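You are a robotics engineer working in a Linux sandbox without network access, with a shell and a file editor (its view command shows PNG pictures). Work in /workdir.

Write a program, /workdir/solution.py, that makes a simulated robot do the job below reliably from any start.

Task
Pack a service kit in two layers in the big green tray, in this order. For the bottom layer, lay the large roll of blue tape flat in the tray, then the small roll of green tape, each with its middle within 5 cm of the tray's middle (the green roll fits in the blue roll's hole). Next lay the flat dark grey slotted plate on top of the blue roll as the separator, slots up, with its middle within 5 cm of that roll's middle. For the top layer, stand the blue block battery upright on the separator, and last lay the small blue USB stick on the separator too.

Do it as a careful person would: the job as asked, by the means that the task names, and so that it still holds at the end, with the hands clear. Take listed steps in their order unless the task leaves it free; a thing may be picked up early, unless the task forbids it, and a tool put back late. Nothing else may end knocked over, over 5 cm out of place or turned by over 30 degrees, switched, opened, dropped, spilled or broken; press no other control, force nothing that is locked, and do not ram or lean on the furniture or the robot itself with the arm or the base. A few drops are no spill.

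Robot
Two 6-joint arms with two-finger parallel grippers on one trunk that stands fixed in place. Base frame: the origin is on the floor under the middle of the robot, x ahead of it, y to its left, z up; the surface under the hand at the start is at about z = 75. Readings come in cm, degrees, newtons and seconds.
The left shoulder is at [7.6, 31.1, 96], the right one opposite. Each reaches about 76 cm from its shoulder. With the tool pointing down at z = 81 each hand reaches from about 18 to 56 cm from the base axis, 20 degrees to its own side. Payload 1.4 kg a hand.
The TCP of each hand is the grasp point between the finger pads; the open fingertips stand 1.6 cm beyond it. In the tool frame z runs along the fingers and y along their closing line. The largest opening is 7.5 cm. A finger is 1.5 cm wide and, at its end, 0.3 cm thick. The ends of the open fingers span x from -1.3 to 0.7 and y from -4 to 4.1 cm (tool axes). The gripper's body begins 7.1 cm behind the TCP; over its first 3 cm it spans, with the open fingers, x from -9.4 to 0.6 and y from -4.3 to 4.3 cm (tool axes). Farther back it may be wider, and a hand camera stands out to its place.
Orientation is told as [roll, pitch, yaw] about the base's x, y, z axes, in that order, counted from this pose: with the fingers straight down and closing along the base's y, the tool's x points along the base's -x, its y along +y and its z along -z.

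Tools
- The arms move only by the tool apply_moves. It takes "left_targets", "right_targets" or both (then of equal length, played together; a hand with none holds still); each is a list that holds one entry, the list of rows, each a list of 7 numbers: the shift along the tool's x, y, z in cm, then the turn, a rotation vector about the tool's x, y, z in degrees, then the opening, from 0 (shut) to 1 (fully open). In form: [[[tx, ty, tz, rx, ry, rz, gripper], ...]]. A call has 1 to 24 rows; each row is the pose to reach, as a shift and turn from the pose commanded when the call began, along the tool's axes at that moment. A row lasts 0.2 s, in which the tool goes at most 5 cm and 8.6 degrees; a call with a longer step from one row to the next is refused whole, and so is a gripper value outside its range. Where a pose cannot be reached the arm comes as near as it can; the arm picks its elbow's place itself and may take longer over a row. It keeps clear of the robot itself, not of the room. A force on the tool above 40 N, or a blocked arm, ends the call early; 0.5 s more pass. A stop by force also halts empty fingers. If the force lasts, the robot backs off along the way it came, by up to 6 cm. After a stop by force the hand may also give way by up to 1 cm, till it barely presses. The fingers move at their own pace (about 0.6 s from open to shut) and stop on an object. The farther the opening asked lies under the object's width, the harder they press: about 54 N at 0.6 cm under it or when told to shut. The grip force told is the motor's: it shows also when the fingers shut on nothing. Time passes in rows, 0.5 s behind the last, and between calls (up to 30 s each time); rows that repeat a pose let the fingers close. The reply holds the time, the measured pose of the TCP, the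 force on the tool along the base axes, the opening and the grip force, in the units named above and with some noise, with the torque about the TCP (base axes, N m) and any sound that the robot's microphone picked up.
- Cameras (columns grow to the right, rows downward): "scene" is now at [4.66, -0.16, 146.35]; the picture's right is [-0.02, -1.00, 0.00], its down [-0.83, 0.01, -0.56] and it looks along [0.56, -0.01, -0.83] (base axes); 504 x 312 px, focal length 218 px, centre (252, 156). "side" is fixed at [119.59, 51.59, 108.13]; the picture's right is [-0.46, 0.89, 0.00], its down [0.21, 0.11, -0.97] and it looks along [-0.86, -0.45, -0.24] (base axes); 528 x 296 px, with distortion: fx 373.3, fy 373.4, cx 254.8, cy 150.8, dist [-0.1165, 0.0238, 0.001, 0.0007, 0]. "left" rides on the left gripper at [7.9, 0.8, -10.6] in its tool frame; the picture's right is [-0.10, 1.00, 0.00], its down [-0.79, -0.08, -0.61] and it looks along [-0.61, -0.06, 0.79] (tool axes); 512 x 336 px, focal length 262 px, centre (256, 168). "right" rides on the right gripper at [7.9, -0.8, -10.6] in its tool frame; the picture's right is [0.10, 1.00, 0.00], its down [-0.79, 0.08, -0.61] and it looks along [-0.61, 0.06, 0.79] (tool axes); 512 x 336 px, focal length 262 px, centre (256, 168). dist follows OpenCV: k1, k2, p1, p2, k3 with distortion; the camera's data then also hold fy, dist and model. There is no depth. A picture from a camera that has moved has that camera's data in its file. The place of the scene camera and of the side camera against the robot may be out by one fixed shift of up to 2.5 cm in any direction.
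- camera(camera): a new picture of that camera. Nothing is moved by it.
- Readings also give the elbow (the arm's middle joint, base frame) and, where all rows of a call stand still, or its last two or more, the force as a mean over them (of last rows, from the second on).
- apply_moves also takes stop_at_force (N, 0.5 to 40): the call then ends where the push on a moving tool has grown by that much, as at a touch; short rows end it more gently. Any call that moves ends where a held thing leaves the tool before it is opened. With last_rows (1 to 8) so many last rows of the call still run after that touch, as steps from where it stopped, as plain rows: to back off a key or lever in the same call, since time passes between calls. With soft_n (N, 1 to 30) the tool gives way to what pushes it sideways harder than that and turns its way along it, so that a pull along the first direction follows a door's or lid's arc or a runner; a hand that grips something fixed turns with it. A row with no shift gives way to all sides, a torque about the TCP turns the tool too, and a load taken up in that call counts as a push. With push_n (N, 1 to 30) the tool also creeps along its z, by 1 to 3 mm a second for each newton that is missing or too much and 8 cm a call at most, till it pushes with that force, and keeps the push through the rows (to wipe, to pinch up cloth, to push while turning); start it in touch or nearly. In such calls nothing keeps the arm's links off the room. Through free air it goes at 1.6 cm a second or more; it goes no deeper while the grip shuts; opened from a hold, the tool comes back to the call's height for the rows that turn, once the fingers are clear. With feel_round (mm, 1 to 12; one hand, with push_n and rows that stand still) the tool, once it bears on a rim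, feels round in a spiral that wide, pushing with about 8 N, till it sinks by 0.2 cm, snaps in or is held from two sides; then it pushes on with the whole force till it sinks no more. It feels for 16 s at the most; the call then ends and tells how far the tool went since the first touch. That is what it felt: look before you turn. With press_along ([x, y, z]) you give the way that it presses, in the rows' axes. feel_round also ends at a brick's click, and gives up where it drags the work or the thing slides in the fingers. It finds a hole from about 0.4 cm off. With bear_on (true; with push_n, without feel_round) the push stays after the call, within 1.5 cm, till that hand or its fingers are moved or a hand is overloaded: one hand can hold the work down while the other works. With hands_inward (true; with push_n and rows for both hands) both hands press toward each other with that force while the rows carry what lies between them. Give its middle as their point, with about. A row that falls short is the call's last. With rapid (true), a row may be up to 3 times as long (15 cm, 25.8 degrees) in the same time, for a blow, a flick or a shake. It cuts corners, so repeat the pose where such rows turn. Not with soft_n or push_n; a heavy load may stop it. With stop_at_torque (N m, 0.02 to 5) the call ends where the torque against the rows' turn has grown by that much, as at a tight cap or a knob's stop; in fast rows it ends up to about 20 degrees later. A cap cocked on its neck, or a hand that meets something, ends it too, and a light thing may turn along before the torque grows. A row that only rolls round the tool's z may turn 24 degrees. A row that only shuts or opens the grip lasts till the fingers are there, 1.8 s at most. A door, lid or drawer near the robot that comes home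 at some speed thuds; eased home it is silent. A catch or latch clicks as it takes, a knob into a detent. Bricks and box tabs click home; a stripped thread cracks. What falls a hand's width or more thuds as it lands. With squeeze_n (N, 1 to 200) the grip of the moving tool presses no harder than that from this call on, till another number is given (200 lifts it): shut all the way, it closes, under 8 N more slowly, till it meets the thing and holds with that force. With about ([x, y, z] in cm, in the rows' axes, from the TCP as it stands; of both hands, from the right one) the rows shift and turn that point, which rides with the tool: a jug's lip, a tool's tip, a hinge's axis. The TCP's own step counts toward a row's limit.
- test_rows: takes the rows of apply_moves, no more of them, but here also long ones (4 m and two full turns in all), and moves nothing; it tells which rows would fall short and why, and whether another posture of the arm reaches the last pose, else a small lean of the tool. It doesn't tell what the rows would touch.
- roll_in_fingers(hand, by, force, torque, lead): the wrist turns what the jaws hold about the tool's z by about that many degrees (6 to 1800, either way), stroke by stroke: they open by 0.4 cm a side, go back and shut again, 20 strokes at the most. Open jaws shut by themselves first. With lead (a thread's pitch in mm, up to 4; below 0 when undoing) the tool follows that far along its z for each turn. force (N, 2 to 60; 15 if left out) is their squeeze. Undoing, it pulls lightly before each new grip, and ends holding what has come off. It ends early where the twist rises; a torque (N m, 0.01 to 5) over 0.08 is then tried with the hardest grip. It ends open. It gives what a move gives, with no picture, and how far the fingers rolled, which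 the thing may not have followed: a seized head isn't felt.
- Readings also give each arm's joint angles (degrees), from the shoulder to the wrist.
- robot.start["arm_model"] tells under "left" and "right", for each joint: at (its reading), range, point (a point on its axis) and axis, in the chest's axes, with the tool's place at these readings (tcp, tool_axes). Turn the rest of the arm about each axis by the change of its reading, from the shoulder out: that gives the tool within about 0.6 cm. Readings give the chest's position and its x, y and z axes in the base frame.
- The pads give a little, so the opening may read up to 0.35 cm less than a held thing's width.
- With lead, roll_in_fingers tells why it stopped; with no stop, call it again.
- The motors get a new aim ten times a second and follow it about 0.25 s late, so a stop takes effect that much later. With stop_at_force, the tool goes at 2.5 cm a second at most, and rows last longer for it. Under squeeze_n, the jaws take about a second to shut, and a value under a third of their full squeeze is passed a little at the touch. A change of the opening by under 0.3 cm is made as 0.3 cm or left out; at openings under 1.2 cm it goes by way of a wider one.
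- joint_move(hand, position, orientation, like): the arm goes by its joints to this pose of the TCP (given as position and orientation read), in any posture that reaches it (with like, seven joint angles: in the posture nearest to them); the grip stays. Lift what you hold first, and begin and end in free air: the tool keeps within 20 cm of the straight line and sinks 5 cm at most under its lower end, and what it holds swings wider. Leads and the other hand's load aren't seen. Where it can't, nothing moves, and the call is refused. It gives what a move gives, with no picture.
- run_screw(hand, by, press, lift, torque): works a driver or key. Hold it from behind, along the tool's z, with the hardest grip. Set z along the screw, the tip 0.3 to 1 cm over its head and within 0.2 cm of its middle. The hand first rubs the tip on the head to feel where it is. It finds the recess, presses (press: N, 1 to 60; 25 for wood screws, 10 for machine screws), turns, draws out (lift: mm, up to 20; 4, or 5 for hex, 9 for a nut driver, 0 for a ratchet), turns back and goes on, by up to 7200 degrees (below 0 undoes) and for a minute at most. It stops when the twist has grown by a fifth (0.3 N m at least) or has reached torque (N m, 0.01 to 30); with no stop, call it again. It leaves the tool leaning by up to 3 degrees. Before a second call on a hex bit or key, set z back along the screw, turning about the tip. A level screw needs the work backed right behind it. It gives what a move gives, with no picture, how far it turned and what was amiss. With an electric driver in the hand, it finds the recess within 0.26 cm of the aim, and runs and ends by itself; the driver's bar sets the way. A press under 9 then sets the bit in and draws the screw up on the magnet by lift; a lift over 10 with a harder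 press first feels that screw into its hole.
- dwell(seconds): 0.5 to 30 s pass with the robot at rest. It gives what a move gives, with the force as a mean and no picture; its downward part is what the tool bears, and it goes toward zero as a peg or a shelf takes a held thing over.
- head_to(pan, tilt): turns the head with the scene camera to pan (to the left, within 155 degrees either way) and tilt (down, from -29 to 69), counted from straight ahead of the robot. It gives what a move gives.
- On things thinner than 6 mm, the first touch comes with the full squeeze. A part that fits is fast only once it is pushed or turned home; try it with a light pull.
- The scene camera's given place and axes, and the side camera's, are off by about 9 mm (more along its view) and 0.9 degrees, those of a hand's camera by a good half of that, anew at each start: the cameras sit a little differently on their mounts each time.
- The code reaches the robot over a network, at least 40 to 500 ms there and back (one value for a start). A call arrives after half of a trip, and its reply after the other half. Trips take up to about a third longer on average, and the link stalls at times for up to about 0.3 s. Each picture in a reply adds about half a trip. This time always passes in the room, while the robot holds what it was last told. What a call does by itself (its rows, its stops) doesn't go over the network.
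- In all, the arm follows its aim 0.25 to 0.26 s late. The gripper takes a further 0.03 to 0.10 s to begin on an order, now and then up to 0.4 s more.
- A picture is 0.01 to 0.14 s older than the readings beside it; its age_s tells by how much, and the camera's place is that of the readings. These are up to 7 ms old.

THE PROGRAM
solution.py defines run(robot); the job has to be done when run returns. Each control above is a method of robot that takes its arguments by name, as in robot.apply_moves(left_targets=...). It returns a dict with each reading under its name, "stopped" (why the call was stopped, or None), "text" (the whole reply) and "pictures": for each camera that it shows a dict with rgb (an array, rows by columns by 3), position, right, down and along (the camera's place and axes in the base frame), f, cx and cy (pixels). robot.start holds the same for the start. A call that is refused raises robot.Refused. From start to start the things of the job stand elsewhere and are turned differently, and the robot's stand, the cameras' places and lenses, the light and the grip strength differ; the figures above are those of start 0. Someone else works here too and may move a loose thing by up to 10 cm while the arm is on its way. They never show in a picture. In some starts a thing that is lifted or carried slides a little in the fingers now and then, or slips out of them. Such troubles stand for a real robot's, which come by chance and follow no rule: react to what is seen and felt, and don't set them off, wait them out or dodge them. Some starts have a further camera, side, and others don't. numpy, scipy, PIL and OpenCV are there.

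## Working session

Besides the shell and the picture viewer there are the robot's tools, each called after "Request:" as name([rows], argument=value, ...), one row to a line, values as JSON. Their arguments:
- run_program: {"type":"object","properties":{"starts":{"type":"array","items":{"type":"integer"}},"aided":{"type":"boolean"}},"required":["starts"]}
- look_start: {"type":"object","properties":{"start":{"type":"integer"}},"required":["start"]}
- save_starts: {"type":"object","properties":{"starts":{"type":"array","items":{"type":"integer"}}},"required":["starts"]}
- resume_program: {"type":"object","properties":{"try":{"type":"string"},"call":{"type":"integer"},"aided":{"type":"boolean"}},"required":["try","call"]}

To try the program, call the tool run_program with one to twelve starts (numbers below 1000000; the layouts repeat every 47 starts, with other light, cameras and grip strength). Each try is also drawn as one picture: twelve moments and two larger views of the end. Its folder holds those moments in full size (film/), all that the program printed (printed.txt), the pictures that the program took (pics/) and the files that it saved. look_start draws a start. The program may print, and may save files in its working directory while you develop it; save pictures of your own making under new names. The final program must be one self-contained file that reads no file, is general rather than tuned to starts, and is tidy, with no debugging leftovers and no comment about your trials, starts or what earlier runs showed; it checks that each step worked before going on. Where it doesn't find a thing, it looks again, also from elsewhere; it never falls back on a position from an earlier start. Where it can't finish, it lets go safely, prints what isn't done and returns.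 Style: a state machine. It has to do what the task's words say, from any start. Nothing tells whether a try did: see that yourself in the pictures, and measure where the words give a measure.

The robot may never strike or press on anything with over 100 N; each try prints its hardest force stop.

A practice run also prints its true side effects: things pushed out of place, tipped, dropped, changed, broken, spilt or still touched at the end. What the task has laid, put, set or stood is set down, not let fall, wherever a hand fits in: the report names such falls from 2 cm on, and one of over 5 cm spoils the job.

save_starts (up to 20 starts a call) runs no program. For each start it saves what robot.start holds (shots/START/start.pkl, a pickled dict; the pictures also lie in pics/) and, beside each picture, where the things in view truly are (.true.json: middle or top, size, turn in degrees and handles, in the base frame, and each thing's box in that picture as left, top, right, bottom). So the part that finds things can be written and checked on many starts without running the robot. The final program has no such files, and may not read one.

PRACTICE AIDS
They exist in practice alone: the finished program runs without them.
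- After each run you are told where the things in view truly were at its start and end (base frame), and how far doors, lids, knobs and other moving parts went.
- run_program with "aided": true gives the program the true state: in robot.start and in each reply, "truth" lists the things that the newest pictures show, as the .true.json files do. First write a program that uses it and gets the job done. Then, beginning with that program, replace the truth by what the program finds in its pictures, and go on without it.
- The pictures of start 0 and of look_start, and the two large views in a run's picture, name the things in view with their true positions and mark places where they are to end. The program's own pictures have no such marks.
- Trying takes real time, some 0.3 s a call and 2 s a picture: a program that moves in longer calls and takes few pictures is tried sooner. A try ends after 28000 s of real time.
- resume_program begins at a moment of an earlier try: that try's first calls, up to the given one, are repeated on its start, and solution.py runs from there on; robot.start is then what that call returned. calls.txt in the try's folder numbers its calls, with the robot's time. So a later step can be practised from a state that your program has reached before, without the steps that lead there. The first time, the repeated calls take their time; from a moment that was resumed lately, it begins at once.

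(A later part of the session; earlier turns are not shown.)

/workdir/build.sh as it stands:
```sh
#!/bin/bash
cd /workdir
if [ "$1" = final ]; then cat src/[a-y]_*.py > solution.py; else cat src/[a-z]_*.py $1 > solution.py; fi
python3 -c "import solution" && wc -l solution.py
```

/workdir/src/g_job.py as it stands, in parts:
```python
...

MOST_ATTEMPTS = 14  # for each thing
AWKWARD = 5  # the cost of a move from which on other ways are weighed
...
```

```bash
cd /workdir && cat src/c_shapes.py
```

```text
# -------------------------------------------------------------------------------------- shapes

FULL_OPENING, FINGERTIP = 7.5, 1.48
# One finger in the tool frame, y counted outwards from its pad.
FINGER_FRONT = np.array([[0.7, 0.2, 1.35], [0.7, 0.72, -1.4], [0.7, 2.37, -5.3], [0.6, 2.6, -6.6]])
FINGER_BACK = np.array([[0.55, 0.0, 1.48], [-0.68, 0.0, 1.48], [-4.42, 0.1, -3.3], [-8.0, 0.1, -6.6]])
FINGER_APEX, FINGER_WEDGE = np.array([0.7, 0.0, 3.25]), 38.0
GRIPPER_BODY = np.vstack([box_frame([5, 4.5, 1.5], (8, 7, 2)) - 8.6 * Z]
                         + [3.6 * circle(6) - behind * Z for behind in np.arange(11.5, 18, 1.5)]) - FINGER_OFFSET * X
LEANS = np.r_[-35:40:5, 40:66:2.5]


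def finger_points(outline, opening, sign):
    return (outline + np.asarray(opening)[..., None, None] * Y / 2) * [1, sign, 1]


def pinch(point, heading, lean, depth):
    """Tool poses whose wedge-shaped fingers are centred on a point and end some depth below it."""
    angle = np.radians(lean)
    to_apex = depth + 1.77 * np.cos(angle) + np.minimum(1.38 * np.sin(angle), 0)
    ahead = to_apex * np.tan(np.radians(np.clip([lean, lean - FINGER_WEDGE], -55, 55))).mean(0)
    return shift(*point) @ turn(Z, heading) @ shift(ahead, 0, -to_apex) @ hand_pose(0, lean) @ shift(*-FINGER_APEX)


@dataclass
class Grips:
    """Ways to grip a thing; indexing gives one of them."""
    approach: np.ndarray  # the tool in the thing's frame before the fingers close
    hold: np.ndarray  # and once they have squared the thing up
    width: np.ndarray
    opening: np.ndarray
    depth: np.ndarray
    cost: np.ndarray

    def __getitem__(self, index):
        return Grips(*(values[index] if np.ndim(values) else values for values in vars(self).values()))


class Fingers:
    """The outline of the open fingers, by which a hand camera's place on its mount is measured."""
    step = 1.5

    def __init__(self, opening):
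        self.opening = opening

    def edges(self, eye, fine):
        parts = []
        for sign in (-1, 1):
            front, back = (finger_points(line, self.opening, sign) for line in (FINGER_FRONT, FINGER_BACK))
            for k, spacing in enumerate((0.15, 0.4)):
                parts.append(straight_edge(front[k], front[k + 1], sign * Y, BRIGHT, spacing=spacing))
                parts.append(straight_edge(back[k], back[k + 1], Z - X, BRIGHT, spacing=spacing))
        return np.vstack(parts)


def ramp(values, zero, one):
    return np.clip((values - zero) / (one - zero), 0, 1)


def hues(rgb):
    """Logarithms of red and of blue against green."""
    red, green, blue = np.moveaxis(np.log(rgb + 8), -1, 0)
    return red - green, blue - green


class Shape:
    """A thing's form, about its middle.

    A shape has: half (half its size), probes (points that show its colour), hull (points of its
    outline), solid (points over which a fingertip can press), evidence(rgb) (how well each pixel
    has its colour), edges(eye, fine) and grips(pose).
    """
    yaws = np.zeros(1)  # the turns and the step at which it is searched for
    step = 0.5
    attitudes = np.eye(4)[None]  # the ways it can rest, the right one first
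    stopovers = attitudes  # the ways it may be set down to be gripped anew
    large = True  # whether the head's camera can measure it, and other things can lie on it
    thin = False  # whether the fingertips have to feel their way down beside it
    standard = LENIENT  # what a fit needs to be believed
    berth = 0.0  # how much farther the hand keeps from it, since it topples easily
    release = 1.6  # how far the fingers open to let it go

    def resting(self, attitude, yaw):
        """Its pose on a level surface through the origin."""
        return shift(z=abs(attitude[2, :3]) @ self.half) @ turn(Z, yaw) @ attitude

    def distance(self, points):
        return outside(abs(points) - self.half)

    def top(self, points):
        """Height of the surface that it offers under each point."""
        return np.where(self.distance(points * [1, 1, 0]) < 0, self.half[2], -np.inf)

    def looks_right(self, view, pose):
        """Whether what shows inside its outline may be the thing itself."""
        return True

    def likenesses(self, pose):
        """The poses in which it has the same outline."""
        return pose @ turn(Z, np.array([0, 180]))

    def right_way_round(self, view, pose):
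        return pose


class Tray(Shape):
    half = np.array([20.35, 15.35, 3.5])
    wall, floor, opening = 0.7, -3.1, 5.0
    yaws, step = np.arange(0.0, 180, 6), 2.0
    probes = np.clip(1.5 * circle(30), -1, 1) * [16, 11, 0] + Z * floor
    hull = box_points(half)

    def distance(self, points):
        beyond = (abs(points[..., :2]) - self.half[:2]).max(-1)
        return outside(np.stack([np.maximum(beyond, -beyond - self.wall), abs(points[..., 2]) - self.half[2]], -1))

    def top(self, points):
        return np.where((abs(points[..., :2]) < self.half[:2] - self.wall).all(-1), self.floor, -np.inf)

    def walls_between(self, first, second):
        """Points of each wall that has two points on its different sides."""
        walls = [(sign * out, out @ self.half - self.wall / 2) for out, sign in product((X, Y), (-1, 1))]
        return [box_points(self.half - abs(out) * far, (12, 12, 4)) + out * far
                for out, far in walls if (first @ out > far) != (second @ out > far)]

    def evidence(self, rgb):
        green = rgb[..., 1] - rgb[..., 0]
        return ramp(green / np.median(np.append(green[green > 30], 30)), 0.85, 1.4)

    def edges(self, eye, fine):
        parts = []
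        for (out, along), sign in product(((X, Y), (Y, X)), (-1, 1)):
            middle, reach = (sign * out + Z) * self.half, along * (self.half - 1.5)
            parts.append(straight_edge(middle - reach, middle + reach, -sign * out, GREENISH, spacing=1.2))
            if sign * out @ (middle - eye) > 4:
                middle = middle - sign * out * self.wall - 0.1 * Z
                parts.append(straight_edge(middle - reach, middle + reach, sign * out, BRIGHT, spacing=1.2))
        return np.vstack(parts)

    def grips(self, pose):
        """By one of its walls."""
        side, along, facing, lean = grid((0, 90, 180, 270), np.linspace(-0.8, 0.8, 7), (-90, 90), LEANS[::2])
        rim = (turn(Z, side) @ shift(1, along, 1))[:, :3, 3] * (self.half - (X + Y) * self.wall / 2)
        tools = pinch(rim.T, side + facing, lean, 2.0)
        return Grips(tools, tools, self.wall, self.opening, 2.0, abs(lean - 15) / 20)


def blue_evidence(rgb):
    return ramp(hues(rgb)[1], 0.08, 0.28)


def is_green(rgb):
    return (hues(rgb)[0] < -0.2) & (blue_evidence(rgb) < 0.5)


def white_balance(picture):
    """Gains for red, green and blue that undo a camera's warm or cold cast, judged by the green bench."""
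    rgb = np.float32(picture["rgb"])
    red, blue = hues(rgb[is_green(rgb)])
    warmth = np.clip(np.median(np.append(red - blue + 0.32, 0)), -0.2, 0.2)
    return np.exp([-warmth / 2, 0, warmth / 2])


def lime_evidence(rgb):
    red, blue = hues(rgb)
    return ramp(red - blue, -0.27, -0.12) * ramp(red, -0.15, -0.3) * ramp(blue, -0.15, -0.3)


class Roll(Shape):
    """A roll of tape on a pale core. Of one that is sunk in another only the top shows."""
    core = 0.3
    attitudes = turn(np.vstack([0 * Z, 35 * circle(8), 65 * circle(8)]), 1.0)

    def __init__(self, radius, hole, height, colour, evidence, sunk=False):
        self.radius, self.hole, self.colour, self.evidence, self.sunk = radius, hole, colour, evidence, sunk
        self.half = np.array([radius, radius, height / 2])
        self.wall, self.midwall, self.release = radius - hole, (radius + hole) / 2, 0.42 * hole
        self.probes = self.solid = circle(16) * (self.midwall + self.core / 2) + Z * self.half
        self.hull = np.vstack([circle(16) * radius + sign * Z * self.half for sign in (-1, 1)])

    def distance(self, points):
        across = abs(length(points[..., :2]) - self.midwall) - self.wall / 2
        return outside(np.stack([across, abs(points[..., 2]) - self.half[2]], -1))

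    def likenesses(self, pose):
        return pose @ turn(Z, np.arange(360))

    def edges(self, eye, fine):
        out = circle(48)
        along, top = np.cross(Z, out), Z * self.half
        side_shows = (out @ eye > self.radius) & (not self.sunk)
        outline = out * (self.radius - 0.03) + np.where(side_shows[:, None], -top, top)
        return np.vstack([edge(out * (self.hole + self.core / 2) + top, along, out, RED, self.core),
                          edge(outline, along, -out, self.colour)])

    def grips(self, pose):
        """By the wall, with one finger in the hole."""
        heading, sign, lean = grid(np.arange(0, 360, 15), (-1, 1), LEANS)
        depth = 2 * self.half[2] - 0.7
        tools = turn(Z, heading) @ pinch((0, sign * self.midwall, self.half[2]), 0, lean, depth)
        return Grips(tools, tools, self.wall, self.wall + min(self.hole - 0.1, 2.6), depth, abs(lean - 15) / 20)


class Plate(Shape):
    """The separator: a thin base with pairs of ribs along its x, each pair with a slot between."""
    half = np.array([6.03, 11.28, 0.5])
    base, rib_half, slot = -0.25, 0.65, 0.27
    ribs = 3.5 * (np.arange(6) - 2.5)
    yaws, step = np.arange(0.0, 180, 7.5), 1.2
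    attitudes = np.array([np.eye(4), turn(X, 22), turn(X, -22), turn(Y, 40), turn(Y, -40)])
    probes = solid = box_points([5, 10, 0], (4, 7, 1))
    hull = box_points(half, (4, 7, 2))
    thin = True

    def evidence(self, rgb):
        red, blue = hues(rgb)
        return ramp(abs(red), 0.3, 0.18) * ramp(abs(blue), 0.25, 0.16) * ramp(rgb[..., 1], 185, 150)

    def blocks(self, eye, points):
        """Whether the lines of sight through some points meet the plate."""
        heights = np.linspace(-self.half[2], self.half[2], 13)[:, None]
        x, y, z = np.moveaxis(eye + (points - eye) * ((heights - eye[2]) / (points[:, 2] - eye[2]))[..., None], -1, 0)
        in_rib = abs(y[..., None] - self.ribs).min(-1) < self.rib_half
        return ((abs(x) < self.half[0]) & (abs(y) < self.half[1]) & (in_rib | (z <= self.base))).any(0)

    def edges(self, eye, fine):
        wide, long, top = self.half
        outline, inner = [], []
        for sign in (-1, 1):
            side, end = X * sign * wide, Y * sign * long
            for level in (Z * (0.05 - top), Z * self.base):
                outline.append(straight_edge(end + level - side, end + level + side, sign * Y, GREENISH))
                outline.append(straight_edge(side + level - end, side + level + end, sign * X, GREENISH, spacing=0.45))
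            for rib in self.ribs:
                first, last = (side + [0, rib + way * self.rib_half, top] for way in (-1, 1))
                outline.append(straight_edge(first, last, sign * X, GREENISH, spacing=0.45))
                facing = np.sign(eye[1] - rib)
                corner = last if facing > 0 else first
                outline.append(straight_edge(corner, corner - Z * 0.6, sign * X, GREENISH))
        for rib in self.ribs if fine else ():
            facing = np.sign(eye[1] - rib) * (abs(eye[1] - rib) > 0.5 * eye[2])
            middle = np.array([0, rib + facing * self.rib_half, top])
            look = (-facing * Y, BRIGHT) if facing else (Y, -BRIGHT, self.slot)
            inner.append(straight_edge(middle - wide * X, middle + wide * X, *look))
        outline = np.vstack(outline)
        return np.vstack([outline[~self.blocks(eye, outline[:, :3] + 0.12 * outline[:, 6:9])]] + inner)

    def grips(self, pose):
        """Across the two middle pairs of ribs."""
        heading, lean = grid((0, 180), LEANS)
        tools = pinch((0, 0, self.half[2]), heading, lean, 0.7)
        return Grips(tools, tools, 4.8, 6.7, 0.7, abs(lean) / 10)


class Block(Shape):
    """A blue body with rounded edges and with metal parts at one end."""
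    yaws, step = np.arange(0.0, 180, 20), 0.4
    large = False
    standard = STRICT

    def __init__(self):
        self.middle = self.body - self.half
        self.evidence = blue_evidence
        self.probes = box_points(self.body - 0.35, (3, 3, 3)) + self.middle
        self.hull = box_points(self.body) + self.middle
        self.solid = self.middle[None]

    def likenesses(self, pose):
        return pose @ shift(*self.middle) @ turn([0 * Z, Z, X, Y], 180) @ shift(*-self.middle)

    def edges(self, eye, fine):
        parts = []
        for k, first, second in product(range(3), (-1, 1), (-1, 1)):
            along, one, other = np.roll(np.eye(3), k, 0) * [[1], [first], [second]]
            inner = self.body - self.rounding
            middle = self.middle + (one + other) * inner
            if (one @ (eye - middle) > 0) != (other @ (eye - middle) > 0):
                out = unit(np.cross(along, eye - middle))
                out *= np.sign(out @ (one + other))
                middle = middle + self.rounding * out
                parts.append(straight_edge(middle - along * inner, middle + along * inner, -out, BLUISH, spacing=0.25))
        return np.vstack(parts)

    def grips(self, pose):
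        """Across two upright faces, if need be off the middle or askew, so that closing turns it square."""
        rest = SQUARE_TURNS[(SQUARE_TURNS[:, 2, :3] @ pose[2, :3]).argmax()]
        half = abs(rest[:3, :3]) @ self.half
        heading, skew, lean, play, off = grid((0, 90, 180, 270), self.skews, LEANS, (1.3, 2.6), (-1, 0, 1))
        across, along = (np.where(heading % 180, half[k], half[1 - k]) for k in (0, 1))
        opening = 2 * (across * np.cos(np.radians(skew)) + along * np.sin(np.radians(abs(skew)))) + play
        depth = 2 * half[2] if self.thin else min(2 * half[2] - 0.4, 2.8)
        ahead = turn(Z, heading)[:, :3, 0]
        points = Z * half + ahead * (off + ahead @ rest[:3, :3] @ self.middle)[:, None]
        approach, hold = (inverse(rest) @ pinch(points.T, way, lean, depth) for way in (heading + skew, heading))
        limit = 0.7 * np.degrees(np.arctan2(along, across))
        cost = abs(lean - 15) / 20 + 2.5 * (skew / limit) ** 2 + (play < 2) + 0.4 * across + 0.7 * abs(off)
        grips = Grips(approach, hold, 2 * across, np.minimum(opening, FULL_OPENING), depth, cost)
        return grips[(abs(skew) < limit) & (abs(off) < along - 0.7)]


class Battery(Block):
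    half, body, rounding = np.array([1.3, 0.85, 2.4]), np.array([1.3, 0.85, 2.28]), 0.18
    attitudes = stopovers = np.array([np.eye(4), turn(X, 90), turn(X, 90) @ turn(Z, 90)])
    berth, skews = 1.2, np.arange(-24, 25, 12)

    def right_way_round(self, view, pose):
        """The end that faces the camera is plain unless it has the terminals, which also glint from the side."""
        poses = self.likenesses(pose)[::2]
        end = box_points([0.9, 0.4, 0], (7, 3, 1)) + self.middle + Z * self.body
        facing = unit((inverse(poses) @ view.camera)[:, :3, 3] - end.mean(0))[:, 2]
        if facing.max() > 0.3:
            blue = view.colours(apply(poses, end))[facing.argmax()] @ BLUISH
            return poses[facing.argmax() if blue.std() > 0.22 * blue.mean() else facing.argmin()]
        glint = np.percentile(view.colours(apply(poses, end + 0.25 * Z)) @ RED, 85, axis=1)
        return poses[(glint * [1.15, 1]).argmax()]


class Stick(Block):
    half, body, rounding = np.array([2.9, 0.88, 0.45]), np.array([2.2, 0.88, 0.45]), 0.35
    attitudes, stopovers = turn(X, np.array([0, 90])), turn(X, np.array([0, 43, -43]))
    thin, skews = True, np.arange(-48, 49, 12)

    def looks_right(self, view, pose):
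        """Its blue leans to violet, not to cyan."""
        return np.median(sum(hues(view.colours(apply(pose[None], self.probes))))) > -0.06

    def right_way_round(self, view, pose):
        """The plug is at the end where the picture is paler. Either flat side counts as its top."""
        poses = self.likenesses(pose)[2:] if tilt(pose) > 120 else self.likenesses(pose)[:2]
        plug = box_points([0.5, 0.45, 0], (5, 5, 1)) + [2.25, 0, 0.22]
        colours = view.colours(apply(poses, plug))
        return poses[(2 * colours.min(2) - colours.max(2)).sum(1).argmax()]


SQUARE_TURNS = turn(Rotation.create_group("O").as_rotvec(degrees=True), 1.0)
TRAY, PLATE, BATTERY, STICK = Tray(), Plate(), Battery(), Stick()
BLUE_ROLL = Roll(5.6, 3.8, 2.5, BLUISH, blue_evidence)
GREEN_ROLL = Roll(3.1, 1.7, 1.9, YELLOWISH, lime_evidence)
SUNK_GREEN_ROLL = Roll(3.1, 1.7, 1.9, GREENISH, lime_evidence, sunk=True)
```

```bash
cd /workdir && cat src/d_search.py src/z_dev.py
```

```text
# ---------------------------------------------------------------------------- things on the bench

# How far a guess may be off: the turn about x, y and z, and the shift along them.
RESTING, TUMBLED = np.array([0, 0, 20, 3, 3, 0]), np.array([15, 15, 20, 3, 3, 2])
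UNMOVED = np.array([0, 0, 2, 0.15, 0.15, 0])
GRIPPED, SLID = np.array([1.2, 1.2, 3, 0.4, 0.4, 0.2]), np.array([1.5, 1.5, 8, 0.3, 0.3, 0.35])
WORK_AREA = shift(50, 0, BENCH), 62
ROBOT_BEAM = np.array([3.0, 0.0, 86.0]), np.array([10.0, 40.0, 3.0])


def pick_pixels(image, pixels):
    """Values of an image at some pixels; beyond the picture those of its border."""
    column, row = np.moveaxis(np.clip(np.round(pixels), 0, np.array(image.shape[::-1]) - 1).astype(int), -1, 0)
    return image[row, column]


class ColourMatch:
    """Tells how much more of a shape's colour lies inside its outline than around it."""

    def __init__(self, view, shape):
        self.view, self.shape = view, shape
        evidence = np.where(view.clear, shape.evidence(view.rgb), 0.3)
        self.evidence = np.pad(evidence[1:-1, 1:-1], 1, constant_values=0.3)

    def scores(self, poses):
        view, shape = self.view, self.shape
        scores = np.zeros(len(poses))
        likely = pick_pixels(self.evidence, view.project(apply(poses, shape.probes[1::4]))).mean(1) > 0.32
        poses, rays = poses[likely], circle(24)[:, :2]
        hull = view.project(apply(poses, shape.hull))
        middle = hull.mean(1, keepdims=True)
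        extent = ((hull - middle) @ rays.T).max(1)
        margin = 1 + shape.step * view.focal / view.depth(poses[:, None, :3, 3])
        around = np.hstack([middle + (extent + times * margin)[..., None] * rays for times in (1, 2)])
        inside = view.project(apply(poses, shape.probes))
        scores[likely] = pick_pixels(self.evidence, inside).mean(1) - pick_pixels(self.evidence, around).mean(1)
        return scores

    def best(self, stacks, count, spacing, by_turn):
        """The best of some stacks of poses, leaving out those that are much like a better one."""
        poses = np.concatenate([stack[self.scores(stack) > 0.15] for stack in stacks])
        poses, guesses = poses[np.argsort(-self.scores(poses))], []
        while len(poses) and len(guesses) < count:
            guesses.append(poses[0])
            turned = abs((poses[0, :3, :3] * poses[:, :3, :3]).sum(1)).min(1) < 0.9
            poses = poses[(apart(poses, poses[0]) > spacing) | (turned & by_turn)]
        return guesses


def best_fit(view, shape, trials, standard, calibrate):
    """The most convincing fit, or None. A trial is a guess, its spread and a handicap."""
    colour, best, best_merit = ColourMatch(view, shape), None, standard.merit
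    for guess, spread, handicap in trials:
        result = fit(view, shape, guess, spread, calibrate)
        surprise = result.errors @ inverse(view.doubt) @ result.errors
        apparent = view.camera @ inverse(result.camera) @ result.pose
        merit = result.support + colour.scores(apparent[None])[0] / 2 - surprise / 100 - handicap
        sound = result.support > standard.support and result.seen > standard.seen
        possible = apply(result.pose, shape.hull)[:, 2].min() > BENCH - 0.7 and shape.looks_right(view, apparent)
        if merit > best_merit and sound and possible:
            best, best_merit = result, merit
    return best


@dataclass(eq=False)
class Thing:
    name: str
    shape: Shape
    base: "Thing" = None  # the thing by which its place is set
    pose: np.ndarray = None  # None while it isn't known
    handled: bool = False  # once it was gripped it may lie any way up
    set_down: bool = False  # whether it was set down with care where it is now, and in its turn
    packed: bool = False
    attempts: int = 0
    tried: list = field(default_factory=list)  # the tool poses with which it was to be gripped

    def __eq__(self, other):
        """A copy with another pose still is the same thing."""
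        return isinstance(other, Thing) and self.name == other.name

    def corners(self, margin=0.0):
        return apply(self.pose, box_points(self.shape.half + margin))

    def distance(self, points):
        return self.shape.distance(apply(inverse(self.pose), points))


class Bench:
    """The things of the job, where they are and where they belong."""

    def __init__(self):
        self.tray = Thing("green tray", TRAY)
        self.blue = Thing("blue roll", BLUE_ROLL, self.tray)
        self.green = Thing("green roll", GREEN_ROLL, self.blue)
        self.plate = Thing("slotted plate", PLATE, self.blue)
        self.battery = Thing("battery", BATTERY, self.plate)
        self.stick = Thing("USB stick", STICK, self.plate)
        self.kit = [self.blue, self.green, self.plate, self.battery, self.stick]
        self.overview = None  # the head's view, in which only things other than the job's are left clear

    def known(self, *but):
        return [thing for thing in [self.tray] + self.kit if thing.pose is not None and thing not in but]

    @property
    def safe_height(self):
        tops = [thing.corners()[:, 2].max() for thing in self.known()]
        return max(tops + [BENCH + 2 * TRAY.half[2]]) + 2.5

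    def distance(self, points, *but):
        """How far points are from the known things and the robot's stand."""
        distances = [thing.distance(points) - thing.shape.berth for thing in self.known(*but)]
        return np.min(distances + [outside(abs(points - ROBOT_BEAM[0]) - ROBOT_BEAM[1])], 0)

    def under(self, thing):
        """The things that lie lower than one, or on which the plate may lean."""
        bottom = thing.corners()[:, 2].min()
        return [other for other in self.known(thing)
                if other.corners()[:, 2].max() < bottom + 0.8 or thing == self.plate and other.shape.large]

    def floor(self, thing, spots):
        """The height on which a thing would rest at some spots."""
        points = spots[:, None] + 0.7 * thing.shape.half[:2].min() * circle(8)
        tops = [other.pose[2, 3] + other.shape.top(apply(inverse(other.pose), points)).max(1)
                for other in takewhile(lambda lower: lower != thing, [self.tray] + self.kit)
                if other.shape.large and (other.packed or other is self.tray)]
        return np.max(tops + [np.full(len(spots), BENCH)], 0)

    def below(self, thing, pose):
        """A pose levelled and moved straight down to where the thing would rest."""
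        pose = levelled(pose)
        return shift(z=self.floor(thing, pose[None, :3, 3])[0] - apply(pose, thing.shape.hull)[:, 2].min()) @ pose

    def hidden(self, thing, poses, eyes):
        """The share of a thing that other things hide, for some poses of it or some points of view."""
        corners = apply(poses, thing.shape.hull[::len(thing.shape.hull) // 8]) + 0.2 * Z
        sight = corners + np.arange(0.5, 12, 0.5)[:, None, None, None] * unit(eyes[..., None, :] - corners)
        return (self.distance(sight, thing) < 0).any(0).mean(1)

    def in_sight(self, view, thing, poses):
        """Whether a thing would be plain to see at each of some poses."""
        pixels = view.project(apply(poses, box_points(thing.shape.half + 2 * (X + Y))))
        framed = pick_pixels(np.pad(view.clear, 1), pixels + 1).all(1)
        return framed & (self.hidden(thing, poses, view.camera[:3, 3]) == 0)

    def note_clutter(self, view):
        """Remember where the head's view shows something other than the bench and known things."""
        self.overview = view.copy()
        self.overview.clear &= cv2.dilate(np.uint8(~is_green(view.rgb)), np.ones((3, 3), np.uint8))
        for thing in self.known():
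            self.overview.hide(thing.corners())

    def in_clutter(self, points):
        """Whether points may lie in some other thing that stands on the bench."""
        view, feet = self.overview, points * [1, 1, 0] + BENCH * Z
        inside = [pick_pixels(view.clear, view.project(part)) > 0 for part in (points - 0.5 * Z, feet)]
        return np.all(inside, 0) & (points[..., 2] < BENCH + 6)

    def lattice(self, thing, spot, radius, step):
        """Points around a pose and not far from an arm on which a thing may rest."""
        steps = np.arange(-radius, radius, step)
        spots = spot[:3, 3] * [1, 1, 0] + grid(steps, steps, [BENCH]).T
        spots = spots[(spots[:, 0] > 15) & (np.min([length(spots - base) for base in ARM_BASE.values()], 0) < 78)]
        spots[:, 2] = self.floor(thing, spots)
        return spots

    def guesses(self, view, thing, spot, radius, count, spacing=3, by_turn=True):
        """Likely resting poses of a thing around a pose, by its colour."""
        shape = thing.shape
        spots = self.lattice(thing, spot, radius, max(shape.step, radius / 100))
        turns = [shape.resting(attitude, yaw)
                 for attitude in shape.attitudes[:None if thing.handled else 1] for yaw in shape.yaws]
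        moves = shift(*spots.T) - np.eye(4)
        return ColourMatch(view, shape).best((moves + way for way in turns), count, spacing, by_turn)

    def spots(self, view, thing):
        """Where to look for a thing: where it was, where its colour shows, where it would be hidden, anywhere."""
        likely = [] if thing.pose is None else [thing.pose]
        last_seen = (likely + [self.tray.pose])[0]
        likely += self.guesses(self.mask(view, thing), thing, *WORK_AREA, count=5, spacing=7, by_turn=False)
        points = self.lattice(thing, *WORK_AREA, step=4)
        on_bench = pick_pixels(is_green(view.rgb), view.project(points))
        rest = shift(*points[np.where(points[:, 2] > BENCH, thing.handled, on_bench)].T) @ shift(z=thing.shape.half[2])
        return np.array(likely + list(rest[np.argsort(apart(rest, last_seen) + 30 * self.in_sight(view, thing, rest))]))

    def search(self, view, thing, spot, radius, standard, count=6):
        """The pose of a thing at or around some pose, or None. The view learns from it."""
        masked = self.mask(view, thing)
        guesses = self.guesses(masked, thing, spot, radius, count) + [self.below(thing, spot)]
        sunk = thing == self.green and self.blue.packed and apart(guesses[0], self.blue.pose) < 3
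        shape = SUNK_GREEN_ROLL if sunk else thing.shape
        trials = [(guesses[-1], UNMOVED, 0.15)] + [(spot, TUMBLED, 0.12)] * thing.handled
        for guess in guesses:
            tipped, moved = abs(guess[2, :3] @ spot[2, :3]) < 0.95, apart(guess, spot) > 0.1
            handicap = 0.08 * tipped + 0.12 * (thing.packed and moved)
            if abs(guess[2, :3]).max() > 0.99:
                trials.append((guess, RESTING, handicap))
            if thing.handled:
                trials.append((guess, TUMBLED, handicap + 0.12))
        found = best_fit(masked, shape, trials, standard, calibrate=True)
        if not found:
            return None
        view.learn(found)
        poses = shape.likenesses(found.pose)
        return poses[(poses[:, :3, :3] * spot[:3, :3]).sum((1, 2)).argmax()]

    def locate(self, view, thing, spot, radius, count=6):
        """Look for a thing at and around a pose. Where it is found, its pose is taken over."""
        pose = self.search(view, thing, spot, radius, thing.shape.standard, count)
        if pose is not None:
            thing.pose = thing.shape.right_way_round(view, pose)
        return pose is not None

    def confirm(self, view, thing):
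        """Measure a thing again by as much of it as is in view. Tells whether it has stayed put."""
        before = thing.pose
        self.hide_walls(view, before)
        pose = self.search(view, thing, before, 2.5, LENIENT)
        if pose is None:
            return fit(view, thing.shape, before, np.zeros(6), calibrate=False).seen < LENIENT.seen + 0.1
        thing.pose = thing.shape.right_way_round(view, pose) if thing.handled else pose
        change = difference(before, thing.pose)
        return length(change[:3]) < 15 and length(change[3:]) < 1.8

    def hide_walls(self, view, pose):
        """Take those walls of the tray out of a view that stand between the camera and a pose."""
        for wall in TRAY.walls_between(*apply(inverse(self.tray.pose), [view.camera[:3, 3], pose[:3, 3]])):
            view.hide(apply(self.tray.pose, wall), 4)

    def mask(self, view, thing):
        """The view without what shows of packed things that this one might be mistaken for."""
        view = view.copy()
        for other in self.known(thing):
            if other.packed and not other.shape.large:
                view.hide(other.corners(0.3))
        if self.plate.packed and not thing.shape.large:
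            view.clear[view.covered(apply(self.blue.pose, BLUE_ROLL.hull)) & ~view.covered(self.plate.corners())] = 0
        return view

    def places(self, thing):
        """Poses in which a thing may be packed, and the cost of each."""
        base, rise = thing.base.pose, thing.base.shape.half[2] + thing.shape.half[2]
        spins = turn(Z, np.arange(0, 360, 15))
        if thing == self.blue:
            towards = (ARM_BASE["right"] - base[:3, 3]) * [1, 1, 0]
            nearer = shift(*unit(towards) * np.clip(length(towards) - 50, 0, 2.5))
            return nearer @ base @ shift(z=TRAY.floor + BLUE_ROLL.half[2]) @ spins, 0.0
        if thing == self.green:
            return base @ shift(z=GREEN_ROLL.half[2] - BLUE_ROLL.half[2]) @ spins, 0.0
        if thing == self.plate:
            poses = base @ shift(z=rise) @ turn(Z, np.arange(0, 360, 7.5))
            room = TRAY.distance(apply(inverse(self.tray.pose) @ poses, PLATE.hull)).min(1)
            askew = wrap(bearing(poses[:, :3, 0]) - bearing(base[:3, 3] - ARM_BASE["right"]), 180)
            return poses, np.where(room > 1.2, np.maximum(2.5 - room, 0) ** 2 + abs(askew) / 20, np.inf)
        if thing == self.battery:
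            x, y, yaw = grid((-3, -1.5, 0, 1.5, 3), PLATE.ribs[2:4], np.arange(0, 360, 30))
            poses = base @ shift(x, y, rise) @ turn(Z, yaw)
            farther = length(poses[:, :3, 3] - ARM_BASE["right"]) - length(base[:3, 3] - ARM_BASE["right"])
            costs = 1 - 0.3 * farther + abs(wrap(yaw, 90)) / 100
        else:
            x, y, yaw = grid((-2.5, 0, 2.5), 1.75 * np.arange(-3, 4), np.arange(0, 360, 22.5))
            poses = base @ shift(x, y, rise) @ turn(Z, yaw) @ shift(*-STICK.middle)
            crossing, on_rib = abs(wrap(yaw, 180)), y % 3.5 > 1
            costs = np.where(np.where(on_rib, crossing == 0, crossing > 40), 0.8 * ramp(crossing, 70, 0), np.inf)
            costs += 1.5 * ramp(abs(apply(inverse(base) @ poses, box_points(STICK.half))[..., 0]).max(1), 4.8, 6)
        room = self.distance(apply(poses, box_points(thing.shape.half, (6, 2, 2))), thing, *self.kit[:3]).min(1)
        costs += 2 * np.maximum(apart(poses, self.blue.pose) - 3.5, 0)
        free = (room > 0) & np.isfinite(costs)
        return poses[free], costs[free]

    def blocked(self, thing, points, margin):
        """Whether something else is near any point, for each of some sets of points."""
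        return ((self.distance(points, thing) < margin) | self.in_clutter(points)).any(-1)

    def spare_places(self, arm, thing, attitude):
        """Poses on free parts of the bench where a thing is easy to grip anew, and the cost of each."""
        way, far, yaw = grid(np.arange(-40, 41, 10), (28, 34, 40), np.arange(0, 360, 30))
        spots = shift(*arm.base[:2], BENCH) @ turn(Z, way) @ shift(x=far)
        around = apply(spots, box_points((X + Y) * (thing.shape.half.max() + 2), (7, 7, 1)) + Z)
        free = ~self.blocked(thing, around, 1) & (self.floor(thing, spots[:, :3, 3]) == BENCH)
        costs = abs(wrap(yaw, 180)) / 30 + abs(far - 36) / 20 + abs(way) / 100
        return (spots @ thing.shape.resting(attitude, yaw))[free], costs[free]

    def in_place(self, thing):
        """Whether a thing lies as the job asks, with some room for error."""
        if not thing.set_down or tilt(thing.pose) > 8:
            return False
        x, y, z = (inverse(thing.base.pose) @ thing.pose)[:3, 3]
        if thing in (self.blue, self.green):
            low = thing.pose[2, 3] - thing.shape.half[2] < BENCH + 1
            return low and apart(thing.pose, self.tray.pose) < 4.5 and (thing == self.blue or np.hypot(x, y) < 1.3)
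        on_top = abs(z - thing.shape.half[2] - thing.base.shape.half[2]) < 0.9
        if thing == self.plate:
            return on_top and np.hypot(x, y) < 3.5
        return on_top and abs(x) < 5 and abs(y) < 8


# ---- DEV ONLY
import pickle as _pk, traceback as _tb, builtins as _b, time as _time
np.set_printoptions(precision=2, suppress=True, linewidth=220)
_L=[]; _REC=[]; _TR={}; _J=[None]; _N=[0]
_TN={'masking tape':'blue roll','insulating tape':'green roll','memory tray':'slotted plate','pass tray':'green tray','block battery':'battery','usb stick':'USB stick'}
def _log(*a): _L.append(f'[{_N[0]}] '+' '.join(f'{x:.2f}' if isinstance(x,float) else str(x) for x in a))
_P={}
def print(*a): _log('PRINT',*a); k=''.join(c for c in str(a[0]) if not c.isdigit()).replace('stopped: stopped in row','')[:90]; _P[k]=_P.get(k,0)+1
class _R:
    def __init__(s,r): s.r=r; s.start=r.start; s.Refused=r.Refused; s._t(r.start); _REC.append(('start',{},s._slim(r.start)))
    def _slim(s,r): return {k:v for k,v in r.items() if k not in('left','right','scene','side')}
    def _t(s,r):
        for t in r.get('truth') or []:
            if t['name'] in _TN: _TR[_TN[t['name']]]=t
    def __getattr__(s,n):
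        def f(**k):
            _N[0]+=1
            try: r=getattr(s.r,n)(**k)
            except s.Refused as e: _REC.append((n,k,str(e))); raise
            s._t(r); _REC.append((n,k,s._slim(r)))
            if r.get('stopped'): _log('STOP',r['stopped'],r['left_position'],r['right_position'],r['left_grip_width'],r['right_grip_width'])
            return r
        return f
def _cmp(name,P):
    t=_TR.get(name)
    if P is None: return 'None'
    return f"{P[:3,3]} yaw {bearing(P[:3,0]):.0f} tilt {tilt(P):.0f}"+(f" ERR {P[:3,3]-t['centre']} yaw {wrap(bearing(P[:3,0])-t['yaw']):.0f} truetilt {t.get('tilt')}" if t else '')
def _wrap(c,n,after):
    g=getattr(c,n) if isinstance(c,type) else c[n]
    def f(*a,**k):
        r=g(*a,**k); after(r,*a,**k); return r
    setattr(c,n,f) if isinstance(c,type) else c.__setitem__(n,f)
_F=[]; _DS=[]
def _keep(kind,v,name,g,radius):
    _DS.append(dict(radius=radius,n=_N[0],kind=kind,name=name,camera=v.camera.copy(),effect=v.effect,pivot=v.pivot,doubt=v.doubt.copy(),clear=np.packbits(v.clear),guesses=list(g),truth=dict(_TR),tool=_J[0].arm.tool,known={t.name:(t.pose,t.packed,t.handled) for t in [_J[0].bench.tray]+_J[0].bench.kit}))
def _before(c,n,before):
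    g=getattr(c,n) if isinstance(c,type) else c[n]
    def f(*a,**k):
        before(*a,**k); return g(*a,**k)
    setattr(c,n,f) if isinstance(c,type) else c.__setitem__(n,f)
_before(Bench,'search',lambda b,v,t,g,r,*a,**k:_keep('rest',v,t.name,[g],r))
_before(globals(),'best_fit',lambda v,sh,tr,*a,**k:k['calibrate'] or _keep('held',v,_J[0].thing.name,[tr[0][0]],0))
def _bf(r,v,sh,tr,*a,**k):
    _F[:]=[f'{r.support:.2f}/{r.seen:.1f}/{ColourMatch(v,sh).scores((v.camera@inverse(r.camera)@r.pose)[None])[0]:.2f}/{r.errors@inverse(v.doubt)@r.errors:.0f}' if r else 'none']
    if not k['calibrate']: _log('  heldfit',_F[0],*(['d',difference(tr[0][0],r.pose),_cmp(_J[0].thing.name,r.pose)] if r else []))
_wrap(globals(),'best_fit',_bf)
_wrap(Bench,'locate',lambda r,b,v,t,g,*a,**k:_log('  measure','head' if len(v.doubt)==6 else 'hand',t.name,r,_F[0],_cmp(t.name,t.pose) if r else g[:3,3]))
_wrap(Bench,'search',lambda r,b,v,t,g,*a,**k:len(v.doubt)==6 and t.name!='green tray' and _log('  measure head',t.name,r is not None,_F[0],_cmp(t.name,r)))
_wrap(Bench,'confirm',lambda r,b,v,t:_log('  confirm',t.name,r,_F[0],_cmp(t.name,t.pose)))
_pt=(lambda r,b,a,t:r and _log('  tug cost',float(r.cost),r.start[:3,3],r.drag[:3,3],'lean',float(180-tilt(r.start)),a.joints(r.start)[0]))
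_wrap(Arm,'settle',lambda r,a,*x,**k:_log('  settle',(x[0]-a.tool)[:3,3]))
_wrap(Arm,'touch_down',lambda r,a,g,*x,**k:_log('  touch',difference(g,a.tool)))
_wrap(Arm,'grip',lambda r,a,*x,**k:_log('  grip',float(a.opening),a.width))
def _pm(r,b,a,t,*x,**k):
    if r is None: return _log('  plan none')
    T=t.pose@r.grip.approach; _log('  plan',a.side,'cost',float(r.cost),'lean',float(180-tilt(T)),'w',float(r.grip.width),'open',float(r.grip.opening),'skew',float(length(difference(r.grip.approach,r.grip.hold)[:3])),'q',a.joints(T)[0],a.joints(r.goal@r.grip.hold)[0],'place',r.place[:3,3])
_wrap(Job,'plan',lambda r,j:_pm(j.moves[0],j.bench,j.arm,j.thing) if r is State.GRASP else _pt(j.stroke,j.bench,j.arm,j.thing))
def _state(n):
    g=getattr(Job,n)
    def f(s): _log(n.upper(),s.thing.name); return g(s)
    setattr(Job,n,f)
for _s in State:
    if _s is not State.DONE: _state(_s.name.lower())
def run(robot):
    t0=_time.process_time()
    try:
        _J[0]=Job(_R(robot)); _J[0].run()
        for a in _J[0].arms: _log('cal',a.calibration.errors)
        for t in _J[0].bench.known(): _log('final',t.name,_cmp(t.name,t.pose))
    except Exception: _log(_tb.format_exc()); _b.print('CRASH',_tb.format_exc()[-500:])
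    finally:
        _b.print(' | '.join(f'{n}x {k}' for k,n in _P.items()))
        _log('cpu',_time.process_time()-t0)
        open('log.txt','w').write('\n'.join(_L)+'\n'); _pk.dump(_REC,open('rec.pkl','wb')); _pk.dump(_DS,open('ds.pkl','wb'))
```

```bash
cd /workdir && sed -i 's/^MOST_ATTEMPTS = 14/MOST_ATTEMPTS = 20/' src/g_job.py && cp -r src old/src_025 && ./build.sh
```

```text
1736 solution.py
```

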